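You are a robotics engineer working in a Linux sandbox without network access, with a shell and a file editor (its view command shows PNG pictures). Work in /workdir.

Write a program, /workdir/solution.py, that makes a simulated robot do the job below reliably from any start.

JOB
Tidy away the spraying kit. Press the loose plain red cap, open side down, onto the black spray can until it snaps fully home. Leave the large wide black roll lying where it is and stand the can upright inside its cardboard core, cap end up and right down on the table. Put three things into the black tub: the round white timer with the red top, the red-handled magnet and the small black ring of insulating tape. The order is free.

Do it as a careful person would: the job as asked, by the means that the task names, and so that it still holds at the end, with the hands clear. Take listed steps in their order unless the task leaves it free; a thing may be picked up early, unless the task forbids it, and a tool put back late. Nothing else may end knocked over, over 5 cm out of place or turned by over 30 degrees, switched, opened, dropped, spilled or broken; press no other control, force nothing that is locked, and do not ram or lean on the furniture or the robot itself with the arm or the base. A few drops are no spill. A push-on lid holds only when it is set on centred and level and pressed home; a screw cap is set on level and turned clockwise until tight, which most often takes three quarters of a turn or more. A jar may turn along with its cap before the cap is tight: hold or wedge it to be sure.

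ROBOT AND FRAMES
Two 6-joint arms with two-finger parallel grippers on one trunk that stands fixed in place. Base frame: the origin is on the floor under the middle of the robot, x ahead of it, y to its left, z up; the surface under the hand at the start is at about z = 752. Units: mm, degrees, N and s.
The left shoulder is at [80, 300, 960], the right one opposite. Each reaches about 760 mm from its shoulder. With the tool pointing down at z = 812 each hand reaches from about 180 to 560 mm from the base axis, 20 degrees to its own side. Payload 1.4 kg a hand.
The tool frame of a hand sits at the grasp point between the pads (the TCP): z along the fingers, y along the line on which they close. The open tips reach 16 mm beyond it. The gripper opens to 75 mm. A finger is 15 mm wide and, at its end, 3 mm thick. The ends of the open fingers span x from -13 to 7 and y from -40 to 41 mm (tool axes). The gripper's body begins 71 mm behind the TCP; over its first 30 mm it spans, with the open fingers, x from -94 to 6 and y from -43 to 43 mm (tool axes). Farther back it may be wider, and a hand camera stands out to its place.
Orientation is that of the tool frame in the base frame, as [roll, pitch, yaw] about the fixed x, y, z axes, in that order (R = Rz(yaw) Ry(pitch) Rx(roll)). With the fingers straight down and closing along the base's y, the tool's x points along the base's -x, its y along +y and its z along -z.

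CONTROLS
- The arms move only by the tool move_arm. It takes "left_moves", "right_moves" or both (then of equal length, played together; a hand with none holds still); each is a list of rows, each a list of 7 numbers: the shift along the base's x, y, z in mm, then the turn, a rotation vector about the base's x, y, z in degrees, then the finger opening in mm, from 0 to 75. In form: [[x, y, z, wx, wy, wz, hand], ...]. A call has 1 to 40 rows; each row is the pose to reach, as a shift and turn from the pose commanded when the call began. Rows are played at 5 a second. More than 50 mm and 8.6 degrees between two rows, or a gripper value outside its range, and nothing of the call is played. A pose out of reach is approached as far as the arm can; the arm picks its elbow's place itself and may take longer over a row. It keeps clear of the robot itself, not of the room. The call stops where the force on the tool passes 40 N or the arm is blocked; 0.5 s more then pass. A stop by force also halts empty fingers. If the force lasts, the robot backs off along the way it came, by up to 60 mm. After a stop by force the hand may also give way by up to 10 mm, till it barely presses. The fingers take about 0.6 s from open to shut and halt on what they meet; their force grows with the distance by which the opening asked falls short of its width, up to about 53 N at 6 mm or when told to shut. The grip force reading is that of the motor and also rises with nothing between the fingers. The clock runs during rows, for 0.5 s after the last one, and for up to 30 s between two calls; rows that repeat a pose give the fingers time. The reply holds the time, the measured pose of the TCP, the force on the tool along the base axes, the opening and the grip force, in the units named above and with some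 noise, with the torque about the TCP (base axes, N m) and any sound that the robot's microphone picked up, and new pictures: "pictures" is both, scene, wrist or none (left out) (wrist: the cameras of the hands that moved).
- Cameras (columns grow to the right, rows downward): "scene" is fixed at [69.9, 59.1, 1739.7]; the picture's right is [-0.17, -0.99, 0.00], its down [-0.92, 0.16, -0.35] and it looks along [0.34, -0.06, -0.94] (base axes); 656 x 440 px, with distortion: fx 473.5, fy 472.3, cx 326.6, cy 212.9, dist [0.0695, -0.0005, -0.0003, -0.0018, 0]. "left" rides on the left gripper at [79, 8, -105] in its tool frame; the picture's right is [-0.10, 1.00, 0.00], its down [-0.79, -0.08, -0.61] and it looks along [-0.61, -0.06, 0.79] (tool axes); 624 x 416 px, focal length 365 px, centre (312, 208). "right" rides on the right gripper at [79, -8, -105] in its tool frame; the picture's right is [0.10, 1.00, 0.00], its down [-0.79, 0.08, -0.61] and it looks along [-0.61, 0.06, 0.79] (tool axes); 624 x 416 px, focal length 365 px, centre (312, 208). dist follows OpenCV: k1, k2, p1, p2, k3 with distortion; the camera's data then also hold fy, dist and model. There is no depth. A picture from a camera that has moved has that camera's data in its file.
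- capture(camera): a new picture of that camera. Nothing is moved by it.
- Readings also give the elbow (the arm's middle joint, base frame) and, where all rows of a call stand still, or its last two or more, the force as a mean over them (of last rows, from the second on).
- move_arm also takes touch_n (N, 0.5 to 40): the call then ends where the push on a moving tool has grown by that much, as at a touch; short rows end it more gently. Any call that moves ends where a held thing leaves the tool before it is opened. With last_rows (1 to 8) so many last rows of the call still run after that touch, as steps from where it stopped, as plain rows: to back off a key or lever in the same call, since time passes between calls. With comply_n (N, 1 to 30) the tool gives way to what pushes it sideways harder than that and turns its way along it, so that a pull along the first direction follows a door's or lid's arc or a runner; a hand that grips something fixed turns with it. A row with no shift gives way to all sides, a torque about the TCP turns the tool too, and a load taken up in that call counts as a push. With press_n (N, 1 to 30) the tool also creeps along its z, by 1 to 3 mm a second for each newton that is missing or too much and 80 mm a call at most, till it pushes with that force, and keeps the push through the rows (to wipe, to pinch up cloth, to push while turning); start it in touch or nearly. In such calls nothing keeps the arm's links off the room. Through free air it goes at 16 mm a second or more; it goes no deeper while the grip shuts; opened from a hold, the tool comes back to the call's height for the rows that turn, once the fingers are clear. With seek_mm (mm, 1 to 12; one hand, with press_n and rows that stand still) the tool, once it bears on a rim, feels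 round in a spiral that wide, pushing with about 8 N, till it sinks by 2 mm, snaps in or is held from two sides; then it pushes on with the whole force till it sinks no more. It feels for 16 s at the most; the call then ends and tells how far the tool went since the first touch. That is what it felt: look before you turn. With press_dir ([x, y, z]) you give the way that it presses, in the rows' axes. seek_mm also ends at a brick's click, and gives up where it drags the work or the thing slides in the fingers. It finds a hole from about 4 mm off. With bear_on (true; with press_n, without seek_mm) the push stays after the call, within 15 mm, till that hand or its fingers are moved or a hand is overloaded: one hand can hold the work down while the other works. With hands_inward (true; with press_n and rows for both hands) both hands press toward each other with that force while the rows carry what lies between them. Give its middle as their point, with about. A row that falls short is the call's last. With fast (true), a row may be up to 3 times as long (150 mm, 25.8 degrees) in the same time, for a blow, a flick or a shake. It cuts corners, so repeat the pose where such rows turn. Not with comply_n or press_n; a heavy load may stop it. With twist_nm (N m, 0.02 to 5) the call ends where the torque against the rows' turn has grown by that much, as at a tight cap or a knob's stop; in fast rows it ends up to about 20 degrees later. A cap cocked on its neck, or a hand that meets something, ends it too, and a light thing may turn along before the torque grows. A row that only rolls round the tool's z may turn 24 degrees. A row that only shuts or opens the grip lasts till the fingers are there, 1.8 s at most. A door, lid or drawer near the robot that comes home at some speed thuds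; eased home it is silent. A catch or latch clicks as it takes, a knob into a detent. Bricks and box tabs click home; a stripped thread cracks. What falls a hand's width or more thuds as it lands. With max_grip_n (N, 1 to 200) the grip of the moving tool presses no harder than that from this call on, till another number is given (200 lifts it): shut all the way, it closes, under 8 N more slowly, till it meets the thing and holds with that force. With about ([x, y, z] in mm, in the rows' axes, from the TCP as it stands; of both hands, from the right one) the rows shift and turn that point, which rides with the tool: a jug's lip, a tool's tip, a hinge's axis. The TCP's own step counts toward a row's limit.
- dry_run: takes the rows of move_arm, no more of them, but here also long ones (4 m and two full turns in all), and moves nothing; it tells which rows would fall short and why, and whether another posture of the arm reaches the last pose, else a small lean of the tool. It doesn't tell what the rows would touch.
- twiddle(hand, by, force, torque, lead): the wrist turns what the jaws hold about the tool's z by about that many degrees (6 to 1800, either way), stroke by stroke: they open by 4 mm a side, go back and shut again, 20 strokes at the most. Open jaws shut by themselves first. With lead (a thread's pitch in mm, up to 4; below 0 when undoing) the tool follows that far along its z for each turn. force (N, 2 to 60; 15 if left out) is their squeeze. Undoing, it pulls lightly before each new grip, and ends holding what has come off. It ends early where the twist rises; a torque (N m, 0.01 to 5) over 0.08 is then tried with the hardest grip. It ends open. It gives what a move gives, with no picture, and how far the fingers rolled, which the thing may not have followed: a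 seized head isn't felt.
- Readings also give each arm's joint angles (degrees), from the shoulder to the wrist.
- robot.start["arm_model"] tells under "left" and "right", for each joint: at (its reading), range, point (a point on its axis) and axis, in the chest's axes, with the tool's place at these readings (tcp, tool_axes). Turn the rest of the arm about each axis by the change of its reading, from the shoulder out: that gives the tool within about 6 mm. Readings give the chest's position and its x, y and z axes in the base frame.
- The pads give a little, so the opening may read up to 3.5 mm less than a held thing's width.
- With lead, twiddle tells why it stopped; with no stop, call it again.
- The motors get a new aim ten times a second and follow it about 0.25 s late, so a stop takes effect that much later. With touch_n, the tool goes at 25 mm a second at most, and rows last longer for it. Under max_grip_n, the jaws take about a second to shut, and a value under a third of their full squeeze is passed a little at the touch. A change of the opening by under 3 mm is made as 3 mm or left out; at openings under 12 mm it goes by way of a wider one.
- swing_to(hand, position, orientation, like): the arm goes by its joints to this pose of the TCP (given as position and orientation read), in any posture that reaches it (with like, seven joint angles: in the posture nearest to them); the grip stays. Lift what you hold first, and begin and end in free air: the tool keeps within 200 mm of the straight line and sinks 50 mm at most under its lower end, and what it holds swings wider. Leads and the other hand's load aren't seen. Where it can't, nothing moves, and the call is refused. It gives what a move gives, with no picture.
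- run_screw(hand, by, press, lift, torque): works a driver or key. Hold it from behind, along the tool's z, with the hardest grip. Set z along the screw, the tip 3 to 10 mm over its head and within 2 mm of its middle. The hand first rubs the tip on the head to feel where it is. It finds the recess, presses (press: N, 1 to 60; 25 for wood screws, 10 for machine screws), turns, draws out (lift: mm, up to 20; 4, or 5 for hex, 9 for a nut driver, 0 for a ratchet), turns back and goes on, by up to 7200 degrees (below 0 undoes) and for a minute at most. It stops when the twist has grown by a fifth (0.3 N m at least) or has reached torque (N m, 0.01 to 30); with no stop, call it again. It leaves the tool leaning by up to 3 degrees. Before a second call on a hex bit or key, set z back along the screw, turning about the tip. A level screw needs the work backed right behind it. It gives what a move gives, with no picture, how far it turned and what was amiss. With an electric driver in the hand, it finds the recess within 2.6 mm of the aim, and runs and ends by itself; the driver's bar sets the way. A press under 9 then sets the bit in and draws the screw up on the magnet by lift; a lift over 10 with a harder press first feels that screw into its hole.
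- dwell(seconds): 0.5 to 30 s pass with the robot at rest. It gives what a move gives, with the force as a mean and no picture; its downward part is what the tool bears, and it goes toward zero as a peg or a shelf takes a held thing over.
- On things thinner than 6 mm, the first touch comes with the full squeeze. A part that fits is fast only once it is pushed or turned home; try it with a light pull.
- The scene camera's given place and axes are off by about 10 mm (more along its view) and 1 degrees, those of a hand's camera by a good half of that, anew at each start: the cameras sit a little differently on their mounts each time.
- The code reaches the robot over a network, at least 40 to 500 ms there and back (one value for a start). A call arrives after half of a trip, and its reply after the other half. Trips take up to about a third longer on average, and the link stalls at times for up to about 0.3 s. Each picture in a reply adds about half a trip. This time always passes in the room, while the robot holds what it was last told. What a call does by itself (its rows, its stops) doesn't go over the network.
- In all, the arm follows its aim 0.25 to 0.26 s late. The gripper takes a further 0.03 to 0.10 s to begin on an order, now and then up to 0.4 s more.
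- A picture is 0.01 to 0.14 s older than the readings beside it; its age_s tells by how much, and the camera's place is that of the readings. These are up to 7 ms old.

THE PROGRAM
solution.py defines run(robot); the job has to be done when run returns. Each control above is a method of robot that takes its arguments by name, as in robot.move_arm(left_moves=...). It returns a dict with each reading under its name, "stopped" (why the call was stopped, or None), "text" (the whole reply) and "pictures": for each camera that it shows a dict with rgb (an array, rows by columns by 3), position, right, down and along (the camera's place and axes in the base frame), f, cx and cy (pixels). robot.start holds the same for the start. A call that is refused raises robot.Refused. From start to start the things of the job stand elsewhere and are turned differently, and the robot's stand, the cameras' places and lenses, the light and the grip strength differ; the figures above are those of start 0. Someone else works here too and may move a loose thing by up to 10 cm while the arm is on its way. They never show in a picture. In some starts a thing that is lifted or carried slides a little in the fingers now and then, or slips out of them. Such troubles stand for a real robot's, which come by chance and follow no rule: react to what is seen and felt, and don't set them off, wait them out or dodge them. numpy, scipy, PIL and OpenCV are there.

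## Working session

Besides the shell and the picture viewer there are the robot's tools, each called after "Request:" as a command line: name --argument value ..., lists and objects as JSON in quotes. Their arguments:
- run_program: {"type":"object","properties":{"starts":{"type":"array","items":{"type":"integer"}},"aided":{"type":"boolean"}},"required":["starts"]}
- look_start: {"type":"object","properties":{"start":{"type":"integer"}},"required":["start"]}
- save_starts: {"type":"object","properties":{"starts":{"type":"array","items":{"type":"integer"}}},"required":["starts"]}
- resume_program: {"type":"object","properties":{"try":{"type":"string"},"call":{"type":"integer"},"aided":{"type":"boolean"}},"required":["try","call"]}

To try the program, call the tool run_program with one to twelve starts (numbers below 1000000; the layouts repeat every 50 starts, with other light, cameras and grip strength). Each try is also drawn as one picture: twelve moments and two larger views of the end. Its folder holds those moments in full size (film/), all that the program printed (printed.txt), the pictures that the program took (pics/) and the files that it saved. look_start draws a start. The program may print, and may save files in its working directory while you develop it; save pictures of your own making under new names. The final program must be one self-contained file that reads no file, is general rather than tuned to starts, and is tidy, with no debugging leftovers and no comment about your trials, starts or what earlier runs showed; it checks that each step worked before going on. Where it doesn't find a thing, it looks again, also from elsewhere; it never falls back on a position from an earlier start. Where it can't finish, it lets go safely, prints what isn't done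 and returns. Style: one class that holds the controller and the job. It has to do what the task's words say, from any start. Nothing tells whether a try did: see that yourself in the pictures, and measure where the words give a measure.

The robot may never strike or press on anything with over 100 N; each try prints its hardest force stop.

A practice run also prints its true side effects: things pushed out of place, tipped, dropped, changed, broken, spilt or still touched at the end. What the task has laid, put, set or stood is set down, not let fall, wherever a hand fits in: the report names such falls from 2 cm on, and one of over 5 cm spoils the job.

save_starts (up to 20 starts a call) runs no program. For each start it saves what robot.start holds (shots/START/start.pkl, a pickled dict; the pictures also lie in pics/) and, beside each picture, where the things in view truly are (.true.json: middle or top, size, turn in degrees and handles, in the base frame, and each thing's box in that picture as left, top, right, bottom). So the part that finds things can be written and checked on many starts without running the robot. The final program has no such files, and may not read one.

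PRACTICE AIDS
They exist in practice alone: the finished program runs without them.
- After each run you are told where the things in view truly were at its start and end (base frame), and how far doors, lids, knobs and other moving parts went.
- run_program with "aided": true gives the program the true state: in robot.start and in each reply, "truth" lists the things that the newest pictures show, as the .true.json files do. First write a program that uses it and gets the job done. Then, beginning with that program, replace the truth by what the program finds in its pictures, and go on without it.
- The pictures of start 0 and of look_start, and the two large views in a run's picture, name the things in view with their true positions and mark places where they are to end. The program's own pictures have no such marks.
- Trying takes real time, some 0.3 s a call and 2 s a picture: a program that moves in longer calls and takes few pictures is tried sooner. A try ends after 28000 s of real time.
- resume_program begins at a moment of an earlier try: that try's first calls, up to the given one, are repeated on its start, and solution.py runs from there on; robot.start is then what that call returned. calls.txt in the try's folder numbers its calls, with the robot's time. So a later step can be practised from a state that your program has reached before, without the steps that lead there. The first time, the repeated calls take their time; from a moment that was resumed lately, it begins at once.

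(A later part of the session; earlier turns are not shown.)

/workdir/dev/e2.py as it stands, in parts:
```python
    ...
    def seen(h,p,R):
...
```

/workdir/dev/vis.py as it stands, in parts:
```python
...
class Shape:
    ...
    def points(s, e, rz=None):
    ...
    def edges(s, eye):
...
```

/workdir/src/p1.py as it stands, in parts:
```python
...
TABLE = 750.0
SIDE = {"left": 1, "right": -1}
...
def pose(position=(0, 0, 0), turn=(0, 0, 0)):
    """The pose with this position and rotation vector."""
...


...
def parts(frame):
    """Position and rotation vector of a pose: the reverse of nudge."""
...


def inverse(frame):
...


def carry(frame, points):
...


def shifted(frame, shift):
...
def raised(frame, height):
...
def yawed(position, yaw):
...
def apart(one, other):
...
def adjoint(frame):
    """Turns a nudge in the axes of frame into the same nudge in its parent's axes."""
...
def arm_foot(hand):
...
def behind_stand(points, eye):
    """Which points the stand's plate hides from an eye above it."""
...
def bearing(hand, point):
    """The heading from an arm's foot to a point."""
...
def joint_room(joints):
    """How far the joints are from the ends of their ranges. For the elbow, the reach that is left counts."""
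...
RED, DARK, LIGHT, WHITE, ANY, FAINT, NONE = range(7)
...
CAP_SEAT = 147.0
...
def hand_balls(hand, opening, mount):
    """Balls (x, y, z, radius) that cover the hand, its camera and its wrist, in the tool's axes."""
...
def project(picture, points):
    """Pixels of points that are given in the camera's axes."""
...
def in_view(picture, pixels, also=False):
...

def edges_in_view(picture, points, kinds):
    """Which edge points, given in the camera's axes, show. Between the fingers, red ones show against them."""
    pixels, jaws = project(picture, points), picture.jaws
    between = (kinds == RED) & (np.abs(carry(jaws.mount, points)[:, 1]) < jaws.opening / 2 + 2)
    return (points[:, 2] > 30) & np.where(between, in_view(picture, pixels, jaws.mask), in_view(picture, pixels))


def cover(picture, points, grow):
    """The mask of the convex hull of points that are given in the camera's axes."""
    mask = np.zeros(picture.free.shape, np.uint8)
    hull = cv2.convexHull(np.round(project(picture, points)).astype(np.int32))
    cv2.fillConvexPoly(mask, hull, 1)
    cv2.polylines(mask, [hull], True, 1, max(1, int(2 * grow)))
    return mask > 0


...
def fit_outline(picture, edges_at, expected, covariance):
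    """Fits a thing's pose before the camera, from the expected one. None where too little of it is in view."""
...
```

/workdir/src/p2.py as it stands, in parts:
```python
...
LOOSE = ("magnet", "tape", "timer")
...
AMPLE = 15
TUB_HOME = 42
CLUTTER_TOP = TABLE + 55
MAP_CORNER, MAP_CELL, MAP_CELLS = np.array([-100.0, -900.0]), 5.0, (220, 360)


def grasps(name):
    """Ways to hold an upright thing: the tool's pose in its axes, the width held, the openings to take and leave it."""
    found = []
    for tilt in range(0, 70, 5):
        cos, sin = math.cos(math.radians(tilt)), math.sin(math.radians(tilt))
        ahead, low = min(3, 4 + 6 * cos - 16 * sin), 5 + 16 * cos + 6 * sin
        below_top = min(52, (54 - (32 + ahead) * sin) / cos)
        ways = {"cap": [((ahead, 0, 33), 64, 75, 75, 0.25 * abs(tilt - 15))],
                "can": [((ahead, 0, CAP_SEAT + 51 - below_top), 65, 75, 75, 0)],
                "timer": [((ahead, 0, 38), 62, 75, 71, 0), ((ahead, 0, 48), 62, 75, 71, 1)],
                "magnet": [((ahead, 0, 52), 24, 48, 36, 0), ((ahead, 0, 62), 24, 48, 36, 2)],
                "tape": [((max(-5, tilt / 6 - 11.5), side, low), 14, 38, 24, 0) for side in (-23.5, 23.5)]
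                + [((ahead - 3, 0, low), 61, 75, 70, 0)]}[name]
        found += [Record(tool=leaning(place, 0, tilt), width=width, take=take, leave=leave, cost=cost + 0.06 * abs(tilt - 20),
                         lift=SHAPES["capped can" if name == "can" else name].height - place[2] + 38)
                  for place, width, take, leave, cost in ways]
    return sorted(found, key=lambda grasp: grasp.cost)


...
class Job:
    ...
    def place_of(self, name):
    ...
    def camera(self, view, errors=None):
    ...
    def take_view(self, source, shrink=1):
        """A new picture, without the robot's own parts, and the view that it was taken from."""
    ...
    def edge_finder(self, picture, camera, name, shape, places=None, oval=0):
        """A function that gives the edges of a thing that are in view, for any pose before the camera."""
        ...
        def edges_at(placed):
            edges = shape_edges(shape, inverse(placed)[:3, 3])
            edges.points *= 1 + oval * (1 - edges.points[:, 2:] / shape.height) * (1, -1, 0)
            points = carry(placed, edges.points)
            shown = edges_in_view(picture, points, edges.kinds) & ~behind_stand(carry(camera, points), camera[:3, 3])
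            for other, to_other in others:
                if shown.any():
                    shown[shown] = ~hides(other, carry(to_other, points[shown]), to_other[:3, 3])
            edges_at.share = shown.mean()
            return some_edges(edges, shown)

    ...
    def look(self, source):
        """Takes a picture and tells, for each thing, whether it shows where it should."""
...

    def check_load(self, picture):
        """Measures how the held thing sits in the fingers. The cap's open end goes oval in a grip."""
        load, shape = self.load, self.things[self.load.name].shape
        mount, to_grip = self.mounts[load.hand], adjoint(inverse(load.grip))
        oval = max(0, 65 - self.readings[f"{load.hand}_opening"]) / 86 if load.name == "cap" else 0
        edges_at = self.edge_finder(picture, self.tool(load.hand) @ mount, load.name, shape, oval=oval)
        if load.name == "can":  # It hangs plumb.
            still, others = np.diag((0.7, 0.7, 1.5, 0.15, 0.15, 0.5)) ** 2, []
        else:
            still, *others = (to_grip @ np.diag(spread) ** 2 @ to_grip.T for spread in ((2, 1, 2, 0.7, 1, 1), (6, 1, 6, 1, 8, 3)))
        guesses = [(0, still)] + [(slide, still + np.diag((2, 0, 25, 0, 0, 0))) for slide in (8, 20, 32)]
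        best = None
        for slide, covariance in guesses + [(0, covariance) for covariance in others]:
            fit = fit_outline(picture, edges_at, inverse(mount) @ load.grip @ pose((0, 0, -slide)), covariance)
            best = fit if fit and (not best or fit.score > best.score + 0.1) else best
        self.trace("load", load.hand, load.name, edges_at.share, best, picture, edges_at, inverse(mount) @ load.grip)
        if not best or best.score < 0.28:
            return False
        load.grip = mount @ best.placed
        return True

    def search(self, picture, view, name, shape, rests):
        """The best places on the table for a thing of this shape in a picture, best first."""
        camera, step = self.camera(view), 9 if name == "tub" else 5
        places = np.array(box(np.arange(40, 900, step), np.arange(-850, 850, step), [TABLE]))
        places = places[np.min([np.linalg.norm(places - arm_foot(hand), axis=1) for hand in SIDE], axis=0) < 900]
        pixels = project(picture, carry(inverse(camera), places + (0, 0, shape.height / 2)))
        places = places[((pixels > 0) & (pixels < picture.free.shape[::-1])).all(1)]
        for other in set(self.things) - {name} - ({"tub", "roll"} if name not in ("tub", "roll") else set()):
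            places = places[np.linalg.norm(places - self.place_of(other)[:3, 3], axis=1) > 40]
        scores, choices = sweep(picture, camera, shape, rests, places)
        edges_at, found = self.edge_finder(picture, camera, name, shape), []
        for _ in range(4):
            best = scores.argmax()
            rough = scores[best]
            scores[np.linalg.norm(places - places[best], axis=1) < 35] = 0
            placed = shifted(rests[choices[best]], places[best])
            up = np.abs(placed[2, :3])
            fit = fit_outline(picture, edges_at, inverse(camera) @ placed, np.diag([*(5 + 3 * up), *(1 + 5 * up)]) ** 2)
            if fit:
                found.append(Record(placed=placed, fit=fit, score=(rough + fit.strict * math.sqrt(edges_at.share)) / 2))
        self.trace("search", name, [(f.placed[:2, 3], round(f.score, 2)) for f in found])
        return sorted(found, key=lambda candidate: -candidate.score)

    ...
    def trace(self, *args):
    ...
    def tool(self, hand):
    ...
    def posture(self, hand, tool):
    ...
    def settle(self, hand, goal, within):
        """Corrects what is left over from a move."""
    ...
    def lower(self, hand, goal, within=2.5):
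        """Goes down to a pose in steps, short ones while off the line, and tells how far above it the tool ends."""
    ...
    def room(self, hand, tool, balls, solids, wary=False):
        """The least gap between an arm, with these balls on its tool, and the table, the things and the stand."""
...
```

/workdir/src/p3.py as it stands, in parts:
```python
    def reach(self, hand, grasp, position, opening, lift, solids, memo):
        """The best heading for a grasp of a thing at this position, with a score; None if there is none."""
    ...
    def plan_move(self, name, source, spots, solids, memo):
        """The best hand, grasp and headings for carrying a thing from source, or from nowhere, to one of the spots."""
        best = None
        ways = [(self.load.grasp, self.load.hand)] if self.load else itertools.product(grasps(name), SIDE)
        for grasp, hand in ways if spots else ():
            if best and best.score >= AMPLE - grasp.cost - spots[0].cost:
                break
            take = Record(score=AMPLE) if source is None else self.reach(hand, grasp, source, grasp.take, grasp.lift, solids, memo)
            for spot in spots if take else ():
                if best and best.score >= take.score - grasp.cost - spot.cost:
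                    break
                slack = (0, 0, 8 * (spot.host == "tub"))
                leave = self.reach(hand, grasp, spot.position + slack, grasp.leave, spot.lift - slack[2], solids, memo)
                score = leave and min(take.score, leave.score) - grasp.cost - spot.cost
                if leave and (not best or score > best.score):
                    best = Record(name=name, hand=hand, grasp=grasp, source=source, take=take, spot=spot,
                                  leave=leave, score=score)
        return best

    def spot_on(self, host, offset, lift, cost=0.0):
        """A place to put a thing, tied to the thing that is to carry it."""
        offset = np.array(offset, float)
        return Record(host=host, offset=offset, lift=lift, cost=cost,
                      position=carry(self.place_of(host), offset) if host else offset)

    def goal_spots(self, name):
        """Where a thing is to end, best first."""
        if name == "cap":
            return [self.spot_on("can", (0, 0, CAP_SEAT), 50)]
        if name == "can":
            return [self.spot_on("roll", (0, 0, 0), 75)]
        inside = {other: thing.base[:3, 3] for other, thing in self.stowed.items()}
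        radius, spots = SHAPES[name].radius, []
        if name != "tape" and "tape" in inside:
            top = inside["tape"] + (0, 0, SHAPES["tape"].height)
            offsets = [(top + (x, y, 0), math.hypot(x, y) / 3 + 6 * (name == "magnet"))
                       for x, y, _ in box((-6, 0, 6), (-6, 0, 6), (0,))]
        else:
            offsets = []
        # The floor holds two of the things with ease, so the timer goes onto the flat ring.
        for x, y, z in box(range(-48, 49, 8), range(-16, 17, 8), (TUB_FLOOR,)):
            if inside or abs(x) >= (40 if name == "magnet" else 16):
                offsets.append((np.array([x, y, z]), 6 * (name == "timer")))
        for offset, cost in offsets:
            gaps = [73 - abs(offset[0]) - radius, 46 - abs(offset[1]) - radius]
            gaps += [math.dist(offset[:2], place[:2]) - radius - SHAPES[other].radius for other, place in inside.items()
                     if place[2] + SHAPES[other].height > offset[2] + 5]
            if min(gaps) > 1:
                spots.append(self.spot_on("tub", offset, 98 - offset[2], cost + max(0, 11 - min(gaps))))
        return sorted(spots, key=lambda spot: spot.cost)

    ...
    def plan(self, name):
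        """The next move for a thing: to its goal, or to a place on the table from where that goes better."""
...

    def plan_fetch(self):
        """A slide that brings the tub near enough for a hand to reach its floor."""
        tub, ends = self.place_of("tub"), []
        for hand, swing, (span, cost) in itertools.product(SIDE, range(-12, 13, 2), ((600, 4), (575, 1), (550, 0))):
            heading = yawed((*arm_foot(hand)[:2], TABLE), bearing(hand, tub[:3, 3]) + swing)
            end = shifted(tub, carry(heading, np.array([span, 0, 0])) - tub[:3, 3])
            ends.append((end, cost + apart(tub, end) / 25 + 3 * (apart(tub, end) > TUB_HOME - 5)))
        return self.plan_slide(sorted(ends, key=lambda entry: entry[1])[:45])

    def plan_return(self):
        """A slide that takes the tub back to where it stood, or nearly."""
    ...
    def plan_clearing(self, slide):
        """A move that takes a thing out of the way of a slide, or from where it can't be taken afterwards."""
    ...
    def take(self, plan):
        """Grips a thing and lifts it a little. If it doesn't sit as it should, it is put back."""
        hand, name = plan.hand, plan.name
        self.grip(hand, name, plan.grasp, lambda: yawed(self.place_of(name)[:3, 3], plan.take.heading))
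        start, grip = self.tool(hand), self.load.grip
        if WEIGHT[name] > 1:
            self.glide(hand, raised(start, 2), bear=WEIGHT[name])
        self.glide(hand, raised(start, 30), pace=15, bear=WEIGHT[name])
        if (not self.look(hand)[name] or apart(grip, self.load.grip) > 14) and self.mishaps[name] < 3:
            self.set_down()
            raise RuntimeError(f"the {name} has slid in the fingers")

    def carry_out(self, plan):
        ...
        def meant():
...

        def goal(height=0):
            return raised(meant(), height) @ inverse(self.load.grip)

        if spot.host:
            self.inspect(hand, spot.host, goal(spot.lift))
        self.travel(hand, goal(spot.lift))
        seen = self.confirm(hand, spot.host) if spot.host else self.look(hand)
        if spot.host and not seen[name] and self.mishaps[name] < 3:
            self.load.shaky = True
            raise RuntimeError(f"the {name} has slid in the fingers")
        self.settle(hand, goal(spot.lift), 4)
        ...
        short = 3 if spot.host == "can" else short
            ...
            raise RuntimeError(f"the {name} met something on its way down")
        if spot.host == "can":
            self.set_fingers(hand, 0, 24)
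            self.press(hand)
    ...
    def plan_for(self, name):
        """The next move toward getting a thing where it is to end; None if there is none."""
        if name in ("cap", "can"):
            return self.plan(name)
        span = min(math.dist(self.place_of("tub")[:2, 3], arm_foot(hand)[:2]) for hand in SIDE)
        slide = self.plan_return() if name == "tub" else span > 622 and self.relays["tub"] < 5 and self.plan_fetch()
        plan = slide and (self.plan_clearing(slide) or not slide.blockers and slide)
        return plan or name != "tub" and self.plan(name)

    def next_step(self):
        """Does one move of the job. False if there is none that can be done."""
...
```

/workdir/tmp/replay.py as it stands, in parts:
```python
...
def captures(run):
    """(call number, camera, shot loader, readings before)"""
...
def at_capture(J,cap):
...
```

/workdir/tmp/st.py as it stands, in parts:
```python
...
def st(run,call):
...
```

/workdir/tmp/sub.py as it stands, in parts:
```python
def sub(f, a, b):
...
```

View /workdir/tmp/m.png

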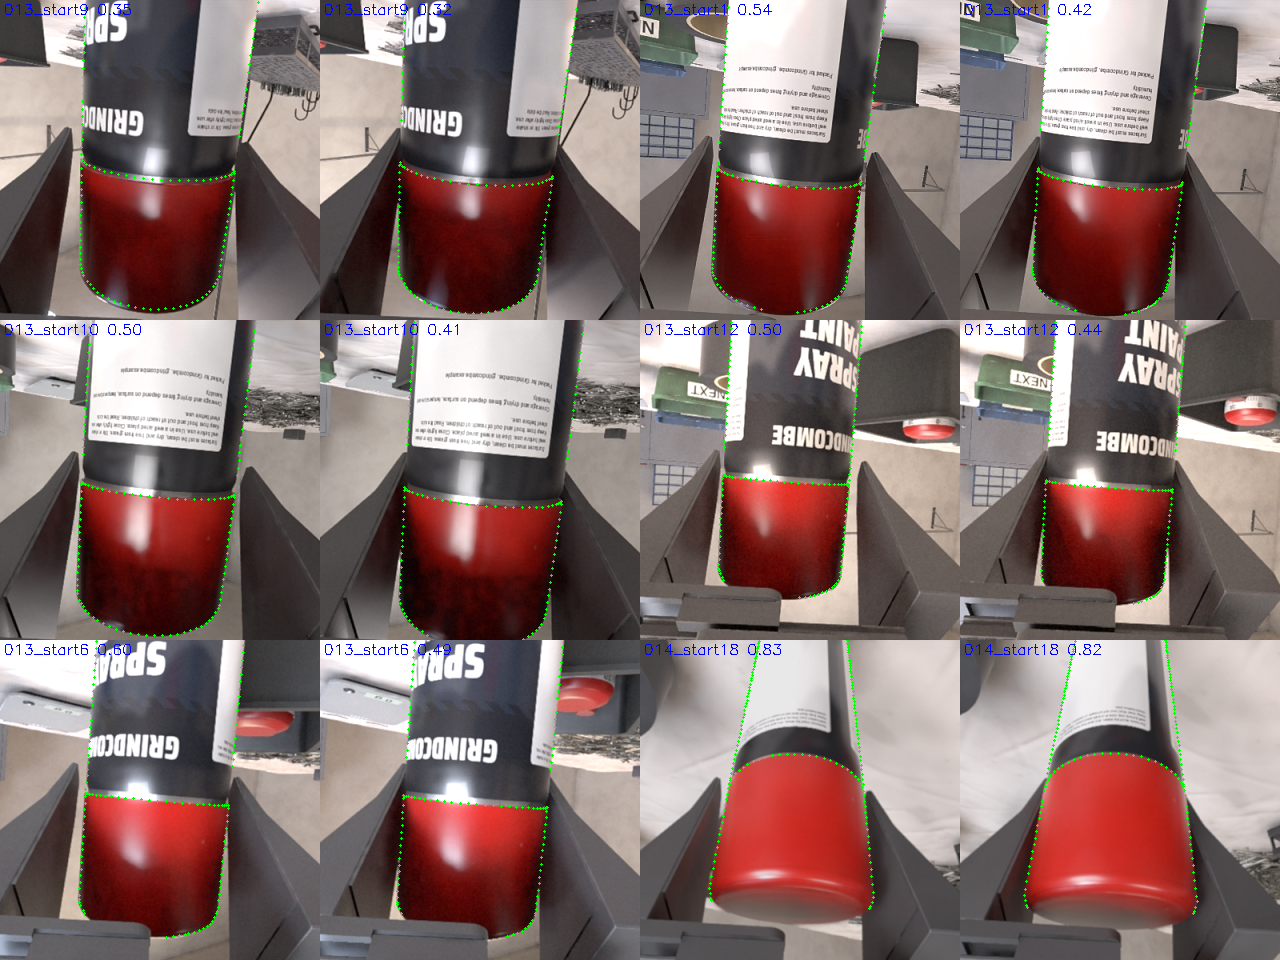

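```bash
cd /workdir && for r in $(ls -d runs/01[34]_start* ); do echo "$(basename $r) $(grep -m1 -o 'cap [0-9./]* d\[[^]]*\]' $r/log.txt)  | new $(grep "^$(basename $r) " tmp/b.txt | grep -o '\[[^]]*\]' | sed -n 2p)"; done; grep -h -A3 -B3 "PLAN can" runs/014_start21/log.txt | head -5 | cut -c1-150; grep -n -A42 "PLAN tape" runs/014_start21/log.txt | sed -n 1,50p | cut -c1-190
```

```text
013_start1 cap 0.7/0.86 d[ 1.3  0.1  0.1  0.1 -0.8 -0.1]  | new [ 1.5  0.1 -1.1  0.1  0.8]
013_start10 cap 0.7/0.77 d[ 1.7 -0.1  0.2  0.1 -0.6 -0. ]  | new [ 2.3 -0.1 -0.8  0.   0.7]
013_start12 cap 0.7/0.77 d[ 1.2 -0.2 -0.5 -0.3 -0.2  0. ]  | new [ 1.5 -0.3 -0.8 -1.3 -0.4]
013_start13 cap 0.7/0.75 d[ 1.4 -0.1 -0.5 -0.1 -0.5  0. ]  | new [ 2.  -0.  -1.1  0.9 -0.4]
013_start14 cap 0.6/0.82 d[ 0.2 -0.   0.4  0.3  0.7  0. ]  | new [0.7 0.1 0.1 0.3 0.3]
013_start3 cap 0.7/0.88 d[ 2.1 -0.1 -0.6  0.1 -0.4  0. ]  | new [ 2.4 -0.  -2.6 -0.4  2.6]
013_start4 cap 0.7/0.87 d[ 2.   0.3 -0.4  0.2 -0.6 -0.1]  | new [ 2.3  0.4 -1.8 -0.2  1.4]
013_start5 cap 0.7/0.85 d[ 1.4  0.1 -0.7  0.  -0.3 -0.1]  | new [ 1.6  0.2 -1.   0.9 -0.3]
013_start6 cap 0.7/0.84 d[ 2.2  0.1 -0.1  0.2 -0.7 -0.1]  | new [ 2.5  0.1 -1.4 -0.1  1. ]
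013_start7 cap 0.7/0.87 d[ 1.6 -0.  -1.1  0.3 -1.2 -0.1]  | new [ 1.8 -0.  -2.7 -0.   1.3]
013_start8 cap 0.7/0.78 d[ 1.5 -0.3 -1.5 -0.2  0.2  0.1]  | new [ 1.7 -0.3 -1.7 -0.8  0.2]
013_start9 cap 0.7/0.63 d[ 1.4 -0.3 -1.1 -0.5  0.3  0.2]  | new [ 1.7 -0.4 -1.4 -0.9  0.2]
014_start0 cap 0.6/0.80 d[ 0.8  0.1 -0.5 -0.   0.1 -0.1]  | new [ 1.1  0.3 -1.   0.4  0.4]
014_start11 cap 0.6/0.71 d[ 1.4 -0.4 -0.2 -0.5  0.5  0.2]  | new [ 2.  -0.5 -0.7 -0.6  0.4]
014_start15 cap 0.6/0.84 d[ 0.7 -0.2 -0.4 -0.1 -0.4 -0. ]  | new [ 1.  -0.2 -1.1 -0.2  0.5]
014_start16 cap 0.7/0.76 d[ 2.5  0.1 -0.4  0.1 -0.7 -0. ]  | new [ 2.9  0.2 -0.7  0.4 -0.9]
014_start17 cap 0.7/0.73 d[ 1.4 -0.  -0.7 -0.2 -0.1  0.1]  | new [ 1.5 -0.1 -0.9 -1.5 -0.2]
014_start18 cap 0.7/0.83 d[ 1.6  0.1 -0.5 -0.1 -0.4 -0.1]  | new [ 2.2  0.2 -0.9  0.2 -0.5]
014_start19 cap 0.6/0.74 d[ 1.8 -0.3 -0.1 -0.3  0.3  0.2]  | new [ 1.9 -0.4 -0.3 -1.1  0.4]
014_start2 cap 0.6/0.83 d[ 1.9  0.  -0.7 -0.2 -0.7 -0.1]  | new [ 2.1  0.1 -0.9  0.3 -0.4]
014_start20 cap 0.6/0.84 d[ 2.2  0.3  0.1  0.2 -0.7 -0.1]  | new [ 2.5  0.4 -0.1  0.8 -0.8]
014_start21 cap 0.6/0.76 d[ 1.9 -0.1 -0.3 -0.1 -0.1  0. ]  | new [ 2.6 -0.2 -0.7 -0.9 -0.4]
014_start22 cap 0.7/0.85 d[ 2.7  0.1 -0.2  0.1 -0.7 -0. ]  | new [ 3.   0.1 -2.3 -0.   2. ]
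014_start5 cap 0.6/0.85 d[ 1.5  0.1 -0.5  0.2 -0.2 -0.1]  | new [ 1.7  0.2 -1.   0.8  0.2]
509.3 LOOK 62 right roll 0.3/0.88; tub 0.6/0.87; can 1.0/0.87 
514.6   g r [ 536. -123. 1020.] miss [-0.7  1.4  0.7 -0.2 -0.  -0.2] F [-6.7, -3.7, -3.9] b0 o 74.9 
514.6 LOOK 63 right roll 0.8/0.78; tub 0.2/0.00; tub 0.2/0.00 
514.6 PLAN can right tilt 65 at [ -8.   0. 146.] w 65 from [355. -73. 750.] hd 38 gap 54 -> roll [0. 0. 0.] hd 11 gap 79 score 11.7
518.5   g r [348. -78. 986.] miss [-1.3 -0.3 -0.4  0.4  0.1  0.1] F [3.6, 1.6, 1.6] b0 o 74.9 
100:137.7 PLAN tape left tilt 40 at [ -4.8 -23.5  21.1] w 14 from [361. 270. 750.] hd 78 gap 17 -> tub [32. -8.  3.] hd -10 gap 7 score 0.1
101-161.6   g l [383. 261. 807.] miss [-0.8 -1.6  1.   0.1  0.2  0.4] F [0.5, 1.2, 1.0] b0 o 74.9 
102-161.6 LOOK 19 left tape 1.0/0.11 MISSED tape
103-161.6 TROUBLE the tape is no longer where it was
104-162.9   g l [382. 259. 816.] miss [-2.   1.4 -3.2 -0.5 -0.1  0.1] F [1.5, 0.4, -4.5] b0 o 74.9 
105-164.1   g l [382. 259. 830.] miss [ 0.   0.3  0.5 -0.1 -0.1  0. ] F [0.8, 0.1, -2.8] b0 o 74.9 
106-165.9   g l [382. 259. 898.] miss [ 0.6 -0.3 -0.   0.2  0.   0.2] F [0.1, 0.1, -2.2] b0 o 74.9 
107-169.9   g l [ 255.  300. 1060.] miss [ 2.6 -0.2  2.5  0.5 -0.3 -0.8] F [1.1, -1.4, 0.0] b0 o 74.9 
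108-169.9   fingers l 75 -> 74.9 grip 0.1
109-169.9   fingers r 75 -> 74.9 grip 0.0
110-169.9 LOOK 20 scene roll 1.0/0.81; timer 1.0/0.89; tape 1.0/0.04; tub 1.0/0.78; can 1.0/0.87; tape 1.0/0.04 MISSED tape
111-169.9 search tape 370,170:0.76 740,810:0.36 775,640:0.31 540,725:0.29
112-169.9   fingers l 75 -> 74.9 grip 0.1
113-169.9   fingers r 75 -> 74.9 grip 0.0
114-169.9 SURVEY {'tub': [621, 42, 750], 'roll': [719, -167, 750], 'timer': [570, 239, 750], 'can': [353, -71, 750], 'tape': [373, 173, 750]} real 449 cpu 62 s, call 81
115:169.9 PLAN tape left tilt 40 at [ -4.8 -23.5  21.1] w 14 from [373. 173. 750.] hd 2 gap 17 -> tub [32. -8.  3.] hd -10 gap 7 score 0.0
116-196.3   g l [368. 149. 807.] miss [ 2.1 -1.4  1.4  0.2 -0.2 -0.2] F [-0.3, 0.2, 2.3] b0 o 74.9 
117-196.3 LOOK 21 left roll 0.8/0.53; timer 0.4/0.90; tape 1.0/0.89; tub 0.8/0.75  MOVED tub [ 1.1 -2.  -0.1] MOVED tape [-2.1 -2.4  0.2]
118-198.2   fingers l 38 -> 38.0 grip 0.0
119-199.2   g l [367. 147. 807.] miss [-1.9  1.  -1.2  0.   0.2  0.2] F [2.6, 0.0, 0.6] b0 o 38.0 
120-200.4   g l [366. 147. 790.] miss [-0.8  0.8 -0.2  0.1  0.1  0.2] F [-0.6, 0.8, 2.8] b0 o 38.0 
121-201.6   g l [366. 147. 774.] miss [-0.5 -0.   0.   0.   0.2  0.2] F [0.7, 0.3, 1.7] b0 o 38.0 
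122-202.6   g l [366. 147. 773.] miss [-0.7  0.3 -0.3 -0.2  0.2 -0.4] F [-0.3, 0.6, 2.4] b0 o 38.0 
123-202.6 LOOK 22 left roll 0.7/0.81; timer 0.1/0.00; tape 0.9/0.79; tub 0.7/0.68 
124-206.1   fingers l 0 -> 16.5 grip 13.0
125-207.5   g l [367. 148. 803.] miss [-0.3  0.  -0.6 -0.2  0.2  0.2] F [0.3, 1.3, -3.1] b0 o 16.2 
126-207.5 LOOK 23 left tape 0.8/0.75 d[ 0.1 -1.1  0.2  0.1  0.1 -0.1]; roll 0.8/0.57; timer 0.9/0.85; tub 0.7/0.75 
127-210.1   g l [366. 148. 817.] miss [-0.4 -0.4  0.7  0.1 -0.1  0. ] F [-0.2, 0.3, -5.6] b0 o 16.2 
128-212.1   g l [460. 205. 900.] miss [-0.1 -0.1  0.5  0.1  0.2 -0.1] F [-4.6, 1.3, -0.9] b0 o 15.8 
129-212.1 LOOK 24 left tape 0.8/0.80 d[ 1.3  0.3 -0.4  0.3 -3.7 -0.1]; roll 0.5/0.54; timer 1.0/0.90; tub 1.0/0.59 
130-216.0   g l [627.  47. 871.] miss [ 1.9 -0.1  0.6  0.2 -0.5 -0.1] F [-14.0, 7.6, -0.7] b0 o 15.2 
131-216.0 LOOK 25 left tape 0.8/0.69 d[ 1.6  0.2 -0.4 -0.1 -4.   0.1]; roll 0.5/0.61; tub 0.3/0.77  MOVED tub [ 3.6  0.9 -0.1] MOVED roll [10.1 -5.   0.3]
132-218.1   g l [632.  47. 867.] miss [-16.7   8.2  -8.6  -0.1   0.8   0.2] F [-4.6, 2.0, -0.9] b0 o 15.2 
133-218.1 TROUBLE the tape met something on its way down
134-223.0   g l [ 255.  300. 1060.] miss [-0.  -0.8  4.2 -0.1 -0.5 -0.1] F [-0.6, -0.9, -3.5] b0 o 14.9 
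135-223.0   fingers r 75 -> 74.9 grip 0.1
136-223.0 LOOK 26 scene roll 1.0/0.82; timer 1.0/0.89; tub 1.0/0.78; can 1.0/0.87  MOVED roll [-4.4  3.9  0.2]
137-223.0   fingers r 75 -> 74.9 grip 0.1
138-223.0 SURVEY {'tub': [625, 39, 750], 'roll': [725, -168, 750], 'timer': [570, 240, 750], 'can': [354, -71, 750], 'tape': [255, 322, 1040]} real 641 cpu 88 s, call 100
139:223.0 PLAN tape left tilt 40 at [ -4.8 -23.5  21.1] w 14 -> None [395. 255. 750.] hd -8 gap 17 score 12.5
140-227.2   g l [388. 233. 804.] miss [-3.4  0.8 -2.9  0.3  0.8 -0.2] F [-2.6, 2.2, 1.4] b0 o 14.9 
141-227.2 LOOK 27 left tape 0.8/0.80 d[ 0.8  0.2 -0.1  0.2 -2.8 -0. ]; roll 0.4/0.44; timer 0.2/0.00; tub 0.6/0.40 
142-229.2   g l [388. 233. 785.] miss [ 2.8 -1.1  1.9 -0.1 -0.9  0.2] F [-3.2, 1.2, 0.8] b0 o 14.9 
143-230.2   g l [388. 233. 783.] miss [ 0.4  0.2  0.6 -0.1  0.3 -0.3] F [-1.9, 0.0, 2.5] b0 o 14.9 
144-231.2   g l [388. 233. 773.] miss [ 0.8 -0.4  1.9  0.1 -0.2  0.1] F [0.5, -1.1, 1.9] b0 o 14.9 
145-232.2   fingers l 24 -> 23.8 grip 0.0
146-233.2   g l [390. 232. 782.] miss [-2.8  0.3 -2.3 -0.1  0.7  0.1] F [-0.2, -0.2, -2.2] b0 o 23.8 
147-234.2   g l [390. 232. 796.] miss [ 2.3  0.2  1.  -0.1 -0.2 -0.1] F [0.3, -0.4, -2.8] b0 o 23.8 
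148-235.2   g l [390. 232. 804.] miss [ 0.3 -0.5  0.7  0.  -0.3  0.1] F [-0.4, 0.8, -2.9] b0 o 23.8 
149-235.2 LOOK 28 left roll 0.4/0.45; timer 0.3/0.89; tape 1.0/0.89; tub 0.6/0.78 
```

```bash
cd /workdir && python tmp/creep.py tape '01[1-4]'
```

```text
012_start4 l 20 23.5 grip 14 o 15.6>15.6 [-2.  1.  0. -0.  0.  0.] 
012_start1 l 25 -23.5 grip 14 o 15.4>15.4 [ 1. -0. -0.  1.  0. -0.] 
012_start5 r 25 -23.5 grip 10 o 15.7>15.7 [-1. -1.  0.  0.  1.  0.] 
013_start1 l 25 -23.5 grip 13 o 15.2>15.2 [ 1. -0. -1.  0. -0. -0.] 
013_start14 l 25 -23.5 grip 14 o 14.2>14.1 [-9.  3.  0.  0.  0.  1.] 
013_start5 r 25 -23.5 grip 9 o 15.7>15.5 [-2. -1.  0.  0.  0. -0.] 
013_start9 l 25 -23.5 grip 15 o 15.0>14.7 [-0. -1. -0.  0.  0. -0.] 
014_start19 l 25 -23.5 grip 10 o 15.7>15.7 [-0. -1. -1.  0.  0.  0.] 
014_start2 r 25 -23.5 grip 10 o 15.4>15.4 [ 1. -1. -0.  0. -0. -0.] 
014_start20 l 25 23.5 grip 15 o 14.8>14.8 [ 1.  1.  0. -1.  0.  0.] 
011_start11 l 30 -23.5 grip 14 o 14.8>0.7 0.0 the tape has slipped from the 
011_start11 l 30 23.5 grip 15 o 15.5>15.1 [-2.  0. -1. -0.  0.  0.] 
012_start4 l 30 -23.5 grip 14 o 15.6>15.6 [-0. -1. -1.  0. -0. -0.] 
013_start13 l 30 23.5 grip 15 o 15.0>14.5 [ 1.  1. -1.  0. -3. -0.] 
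013_start6 l 30 23.5 grip 15 o 15.4>15.4 [ 2.  1. -0.  0. -0.  0.] 
013_start7 l 30 -23.5 grip 14 o 14.9>14.9 [ 0. -0.  0. -0. -0.  0.] 
014_start18 l 30 -23.5 grip 13 o 15.4>15.4 [-0. -1. -2. -0. -0.  0.] 
014_start5 r 30 -23.5 grip 10 o 15.7>15.6 [-2. -1.  0.  0.  0.  0.] 
011_start0 r 35 23.5 grip 14 o 15.6>15.3 [ 3.  1.  0. -1. -0.  1.] 
012_start0 r 35 23.5 grip 11 o 16.5>16.5 [ 1.  1. -0.  0. -0.  0.] 
013_start10 l 35 -23.5 grip 11 o 15.8>15.8 [-1. -1. -0.  0.  0. -0.] 
013_start3 r 35 -23.5 grip 15 o 15.3>15.1 [-0. -1.  0.  0.  0. -0.] 
013_start4 l 35 23.5 grip 9 o 16.0>15.6 [-1.  1. -0. -0. -0.  0.] 
013_start8 r 35 -23.5 grip 9 o 16.0>16.0 [-2. -2.  0.  0.  0. -0.] 
014_start0 r 35 23.5 grip 10 o 16.5>16.5 [-0.  1.  0. -0. -0.  0.] 
014_start11 l 35 23.5 grip 10 o 15.5>15.1 [ 2.  1. -1.  0. -2.  0.] 
014_start16 l 35 23.5 grip 14 o 15.0>14.7 [ 3.  1. -1. -0. -0.  0.] 
014_start22 l 35 23.5 grip 11 o 15.7>15.7 [0. 1. 0. 0. 0. 0.] 
013_start12 l 40 -23.5 grip 11 o 15.9>15.9 [ 2. -1. -0. -0. -0. -0.] 
014_start15 r 40 23.5 grip 16 o 15.4>15.4 [ 2.  1. -0. -0.  0.  0.] 
014_start21 l 40 -23.5 grip 13 o 16.5>15.2 [ 3. -1. -1.  0. -8. -0.] the tape met something on its 
014_start21 l 40 -23.5 grip 14 o 15.8>0.0 [ 0. -1. -0.  0.  0. -0.] the tape has slipped from the 
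014_start21 l 40 -23.5 grip 10 o 15.8>14.5 [ 4. -0. -1.  1. -8. -1.] the tape met something on its 
014_start21 l 40 -23.5 grip 11 o 15.8>15.2 [-1. -1. -1. -1. -4.  0.] 
```

```bash
cd /workdir && cat > tmp/e18.py <<'EOF'
import sys; sys.path.insert(0,'/workdir/tmp')
from sub import *
between('p1.py','def edges_in_view(','def cover(','''def edges_in_view(picture, points, stark):
    """Which edge points, given in the camera's axes, show. Stark ones between the fingers show against them."""
    pixels, jaws = project(picture, points), picture.jaws
    between = stark & (np.abs(carry(jaws.mount, points)[:, 1]) < jaws.opening / 2 + 2)
    return (points[:, 2] > 30) & np.where(between, in_view(picture, pixels, jaws.mask), in_view(picture, pixels))


''')
sub('p2.py','''            shown = edges_in_view(picture, points, edges.kinds) & ~behind_stand(carry(camera, points), camera[:3, 3])
''','''            shown = edges_in_view(picture, points, (edges.kinds == RED) & (name == "can"))
            shown &= ~behind_stand(carry(camera, points), camera[:3, 3])
''')
between('p2.py','    def check_load(','    def search(','''    def check_load(self, picture):
        """Measures how the held thing sits in the fingers: True if well, False if not, None if it is hidden."""
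        load, shape = self.load, self.things[self.load.name].shape
        to_camera, to_grip = inverse(self.mounts[load.hand]), adjoint(inverse(load.grip))
        # The cap's open end goes oval in a grip.
        oval = max(0, 65 - self.readings[f"{load.hand}_opening"]) / 86 if load.name == "cap" else 0
        edges_at = self.edge_finder(picture, self.tool(load.hand) @ self.mounts[load.hand], load.name, shape, oval=oval)
        edges_at(to_camera @ load.grip)
        if edges_at.share < 0.3:
            return None
        still, wide, swung = (to_grip @ np.diag(spread) ** 2 @ to_grip.T
                              for spread in ((2, 1, 2, 0.7, 1, 1), (6, 1, 6, 1, 8, 3), (1.5, 0.7, 1.5, 0.3, 4, 0.3)))
        others = [(load.grip, wide)]
        if load.name == "can":  # It hangs plumb unless it was knocked.
            still = np.diag((0.7, 0.7, 1.5, 0.15, 0.15, 0.5)) ** 2
            others = [(pose(turn=(0, lean, 0)) @ load.grip, swung) for lean in (-10, 10, -20, 20)]
        slides = [(load.grip @ pose((0, 0, -slide)), still + np.diag((2, 0, 25, 0, 0, 0))) for slide in (8, 20, 32)]
        best = None
        for grip, covariance in [(load.grip, still)] + slides + others:
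            fit = fit_outline(picture, edges_at, to_camera @ grip, covariance)
            best = fit if fit and (not best or fit.score > best.score + 0.1) else best
        self.trace("load", load.hand, load.name, edges_at.share, best, picture, edges_at, to_camera @ load.grip)
        if not best or best.score < 0.26:
            return False
        load.grip = inverse(to_camera) @ best.placed
        return load.name != "can" or bool((load.grasp.tool @ load.grip)[2, 2] > math.cos(math.radians(6)))

''')
sub('p2.py','"can": [((ahead, 0, CAP_SEAT','"can": [((min(ahead, -1), 0, CAP_SEAT')
sub('p3.py','if (not self.look(hand)[name] or apart','if (self.look(hand)[name] is False or apart')
sub('p3.py','''        def goal(height=0):
            return raised(meant(), height) @ inverse(self.load.grip)
''','''        def goal(height=0):
            grip = self.load.grip.copy()
            if name in LOOSE:  # These settle by themselves if they have tilted a little.
                grip[:3, :3] = plan.grasp.tool[:3, :3].T
            return raised(meant(), height) @ inverse(grip)
''')
between('p3.py','        if spot.host and not seen[name] and','        if spot.host == "can":\n            self.set_f','''        if spot.host and seen[name] is False and self.mishaps[name] < 3:
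            self.load.shaky = True
            raise RuntimeError(f"the {name} has slid in the fingers")
        self.settle(hand, goal(spot.lift), 4)
        balls, solids = hand_balls(hand, plan.grasp.leave, self.mounts[hand]), self.solids()
        shorts = [short for short in range(-1, spot.slack + 3, 3)
                  if self.room(hand, goal(short), balls, solids) > 2 and joint_room(self.posture(hand, goal(short))) > 0]
        short = 3 if spot.host == "can" else min(shorts, default=spot.slack + 2)
        above = short + self.lower(hand, goal(short), within=2 if spot.host in ("can", "roll") else 3)
        if above > max(14, short + 6) and not self.load.shaky:
            self.load.shaky = name == "can" or self.mishaps[name] % 2 == 1
            raise RuntimeError(f"the {name} met something on its way down")
''')
sub('p3.py','''                slack = (0, 0, 8 * (spot.host == "tub"))
                leave = self.reach(hand, grasp, spot.position + slack, grasp.leave, spot.lift - slack[2], solids, memo)
''','''                highest = spot.position + (0, 0, spot.slack)
                leave = self.reach(hand, grasp, highest, grasp.leave, spot.lift - spot.slack, solids, memo)
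''')
sub('p3.py','''    def spot_on(self, host, offset, lift, cost=0.0):
        """A place to put a thing, tied to the thing that is to carry it."""
        offset = np.array(offset, float)
        return Record(host=host, offset=offset, lift=lift, cost=cost,
''','''    def spot_on(self, host, offset, lift, cost=0.0, slack=0):
        """A place to put a thing, tied to the thing that is to carry it. The hand may let go slack mm above it."""
        offset = np.array(offset, float)
        return Record(host=host, offset=offset, lift=lift, cost=cost, slack=slack,
''')
sub('p3.py','''                spots.append(self.spot_on("tub", offset, 98 - offset[2], cost + max(0, 11 - min(gaps))))
''','''                spots += [self.spot_on("tub", offset, 98 - offset[2], cost + max(0, 11 - min(gaps)) + extra, slack)
                          for slack, extra in ((8, 0), (28, 22))]
''')
sub('p3.py','''((600, 4), (575, 1), (550, 0))):
            heading = yawed((*arm_foot(hand)[:2], TABLE), bearing(hand, tub[:3, 3]) + swing)
            end = shifted(tub, carry(heading, np.array([span, 0, 0])) - tub[:3, 3])
            ends.append((end, cost + apart(tub, end) / 25 + 3 * (apart(tub, end) > TUB_HOME - 5)))
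''','''FETCH_SPANS):
            heading = yawed((*arm_foot(hand)[:2], TABLE), bearing(hand, tub[:3, 3]) + swing)
            end = shifted(tub, carry(heading, np.array([span, 0, 0])) - tub[:3, 3])
            if span < self.tub_span() - 12:
                ends.append((end, cost + apart(tub, end) / 25 + 3 * (apart(tub, end) > TUB_HOME - 5)))
''')
sub('p3.py','''    def plan_fetch(self):
''','''    def tub_span(self):
        """How far the tub is from the nearer arm's foot."""
        return min(math.dist(self.place_of("tub")[:2, 3], arm_foot(hand)[:2]) for hand in SIDE)

    def plan_fetch(self):
''')
sub('p2.py','TUB_HOME = 42\n','TUB_HOME = 42\nTUB_FAR = 610\nFETCH_SPANS = ((600, 6), (588, 3), (570, 1), (550, 0))  # Each with its cost.\n')
between('p3.py','        if name in ("cap", "can"):\n            return self.plan(name)','    def next_step(','''        if name in ("cap", "can"):
            return self.plan(name)
        direct = name != "tub" and self.plan(name)
        wanted = self.tub_span() > TUB_FAR or not direct or direct.score < -8
        slide = self.plan_return() if name == "tub" else wanted and self.relays["tub"] < 5 and self.plan_fetch()
        return slide and (self.plan_clearing(slide) or not slide.blockers and slide) or direct

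''')
EOF
python tmp/e18.py && ./build.sh src/dbg.py && export OPENBLAS_NUM_THREADS=1 && cat > tmp/t_lean3.py <<'EOF'
import sys; sys.path.insert(0,'/workdir/tmp')
from replay import *
run='014_start18'; C=captures(run); J=st(run,237); print(J.load.grip[:3,3]); g0=J.load.grip
for k in (52,53,56,57):
    cam=at_capture(J,C[k-1])
    if cam!='right' or not J.load: continue
    J.line=[]; J.load.grip=g0; pic,_=J.take_view(cam); t=time.time(); print(k,J.check_load(pic),J.line,parts(J.load.grasp.tool@J.load.grip),time.time()-t); cv2.imwrite('l%d.png'%k,pic.drawn)
EOF
python tmp/t_lean3.py; (python tmp/t_close.py can '01[34]_start*' > tmp/a.txt 2>&1 & python tmp/t_close.py cap '01[34]_start*' > tmp/b.txt 2>&1; wait); cat tmp/a.txt; cut -c1-90 tmp/b.txt
```

```text
[ 52.7  -2.3 146.6]
52 False ['can 0.6/0.61 d[-56.7   1.8  13.4   0.1  20.8   0.1]'] [-53.   -0.5  10.8  -0.3  20.8   0.1] 0.3667871952056885
53 False ['can 0.6/0.62 d[-55.3   1.7  13.1   0.2  20.3   0.1]'] [-51.6  -0.5  10.6  -0.2  20.2   0.1] 0.2563331127166748
56 False ['can 0.6/0.57 d[-38.3  -0.7   7.8  -0.2  15.1   0.1]'] [-34.6  -3.    5.3  -0.6  15.    0.1] 0.33704090118408203
57 False ['can 0.7/0.01 d[ 0.1 -0.2  0.   0.   0.  -0. ]'] [ 3.7 -2.3 -2.5 -0.4 -0.   0. ] 0.32593369483947754
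Traceback (most recent call last):
  File "/workdir/tmp/t_close.py", line 31, in <module>
    at_capture(J,C[k-1]); g=J.load.grip; pic,_=J.take_view(hand); ok=J.check_load(pic); out.append('%s %.2f (%s)'%(parts(inverse(g)@J.load.grip)[:5],sc['v'],re.search(name+r' \S+/(\S+) d\[',l)[1]))
                                                                     ~~~~~~~~~~~~^^^^^
  File "/workdir/solution.py", line 885, in check_load
    return load.name != "can" or bool((load.grasp.tool @ load.grip)[2, 2] > math.cos(math.radians(6)))
                                       ^^^^^^^^^^
AttributeError: 'types.SimpleNamespace' object has no attribute 'grasp'. Did you mean: 'grip'?
013_start1 close [-0.1 -1.1  0.2] 0.84 [ 1.6  0.1 -0.7  0.1 -0.1] 0.89 (0.86) [-0.  -0.   
013_start10 close [ 0.8 -1.2  0.1] 0.73 [ 1.9 -0.1 -0.3  0.2  0.2] 0.84 (0.77) [ 0.  -0.3 
013_start12 close [ 0.1 -0.8  0.2] 0.77 [ 1.2 -0.2 -0.5 -0.3 -0.2] 0.77 (0.77) [ 0.2  0.1 
013_start13 close [ 0.7 -0.3  0.1] 0.77 [ 1.4 -0.1 -0.5 -0.  -0.5] 0.76 (0.75) [ 0.5 -0.2 
013_start14 close [-0.2 -1.6  0.2] 0.79 [ 0.2 -0.   0.4  0.3  0.8] 0.82 (0.82) [-0.  -0.2 
013_start3 close [-0.2 -1.  -0. ] 0.87 [ 2.2 -0.1 -0.6  0.  -0.4] 0.88 (0.88) [ 0.1 -0.  -
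013_start4 close [-0.4 -1.   0.2] 0.85 [ 2.3  0.3 -1.3  0.1  0.4] 0.89 (0.87) [ 0.2 -0.1 -
013_start5 close [0.  0.1 0.1] 0.84 [ 1.4  0.1 -0.7  0.  -0.4] 0.85 (0.85) [-0.4 -0.1  0.5
013_start6 close [-0.  -0.5  0.2] 0.84 [ 2.4  0.  -0.8 -0.1  0.1] 0.88 (0.84) [ 0.4 -0.  -
013_start7 close [ 0.2 -0.4  0.2] 0.84 [ 1.9 -0.  -2.3  0.1  0.6] 0.88 (0.87) [ 0.2 -0.1 -
013_start8 close [ 0.2 -0.7 -0.1] 0.75 [ 1.5 -0.3 -1.5 -0.2  0.2] 0.78 (0.78) [ 0.   0.  -
013_start9 close [-0.2 -0.2 -0.1] 0.70 [ 1.4 -0.3 -1.1 -0.5  0.3] 0.63 (0.63) [-0.2 -0.1  
014_start0 close [ 0.1 -0.5  0.1] 0.79 [ 0.8  0.1 -0.5 -0.   0.1] 0.80 (0.80) [ 0.3 -0.   
014_start11 close [ 0.3 -0.7  0. ] 0.71 [ 1.5 -0.4 -0.2 -0.5  0.5] 0.71 (0.71) [ 1.3 -0.1 
014_start15 close [ 0.4 -1.   0.1] 0.84 [ 0.7 -0.2 -0.4 -0.1 -0.4] 0.84 (0.84) [ 0.5 -0.1 
014_start16 close [ 0.1 -0.8  0. ] 0.76 [ 2.5  0.1 -0.5  0.2 -0.7] 0.76 (0.76) [ 0.1 -0.1 
014_start17 close [ 0.5 -0.4  0. ] 0.74 [ 1.4 -0.  -0.7 -0.2 -0.1] 0.73 (0.73) [-0.1  0.1 
014_start18 close [-0.4 -0.6 -0.1] 0.79 [ 1.6  0.1 -0.6 -0.1 -0.4] 0.83 (0.83) [-0.1 -0.3 
014_start19 close [ 0.1 -0.5  0.1] 0.68 [ 1.8 -0.3 -0.1 -0.3  0.3] 0.74 (0.74) [-0.2 -0.1 
014_start2 close [ 0.2 -1.   0.2] 0.83 [ 1.9  0.  -0.8 -0.1 -0.7] 0.83 (0.83) [-0.  -0.   
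014_start20 close [ 0.  -1.2  0.2] 0.82 [ 2.2  0.3  0.1  0.2 -0.7] 0.84 (0.84) [ 0.4 -0.1 
014_start21 close [ 0.4 -0.3  0.3] 0.77 [ 2.  -0.1 -0.3 -0.  -0. ] 0.76 (0.76) [-0.3  0.1 
014_start22 close [ 0.2 -1.4  0.2] 0.83 [ 2.8  0.1 -0.6  0.1 -0.7] 0.85 (0.85) [ 0.  -0.  
014_start5 close [0.  0.6 0.1] 0.85 [ 1.5  0.1 -0.5  0.2 -0.2] 0.85 (0.85) [-0.3 -0.1  0.4
```

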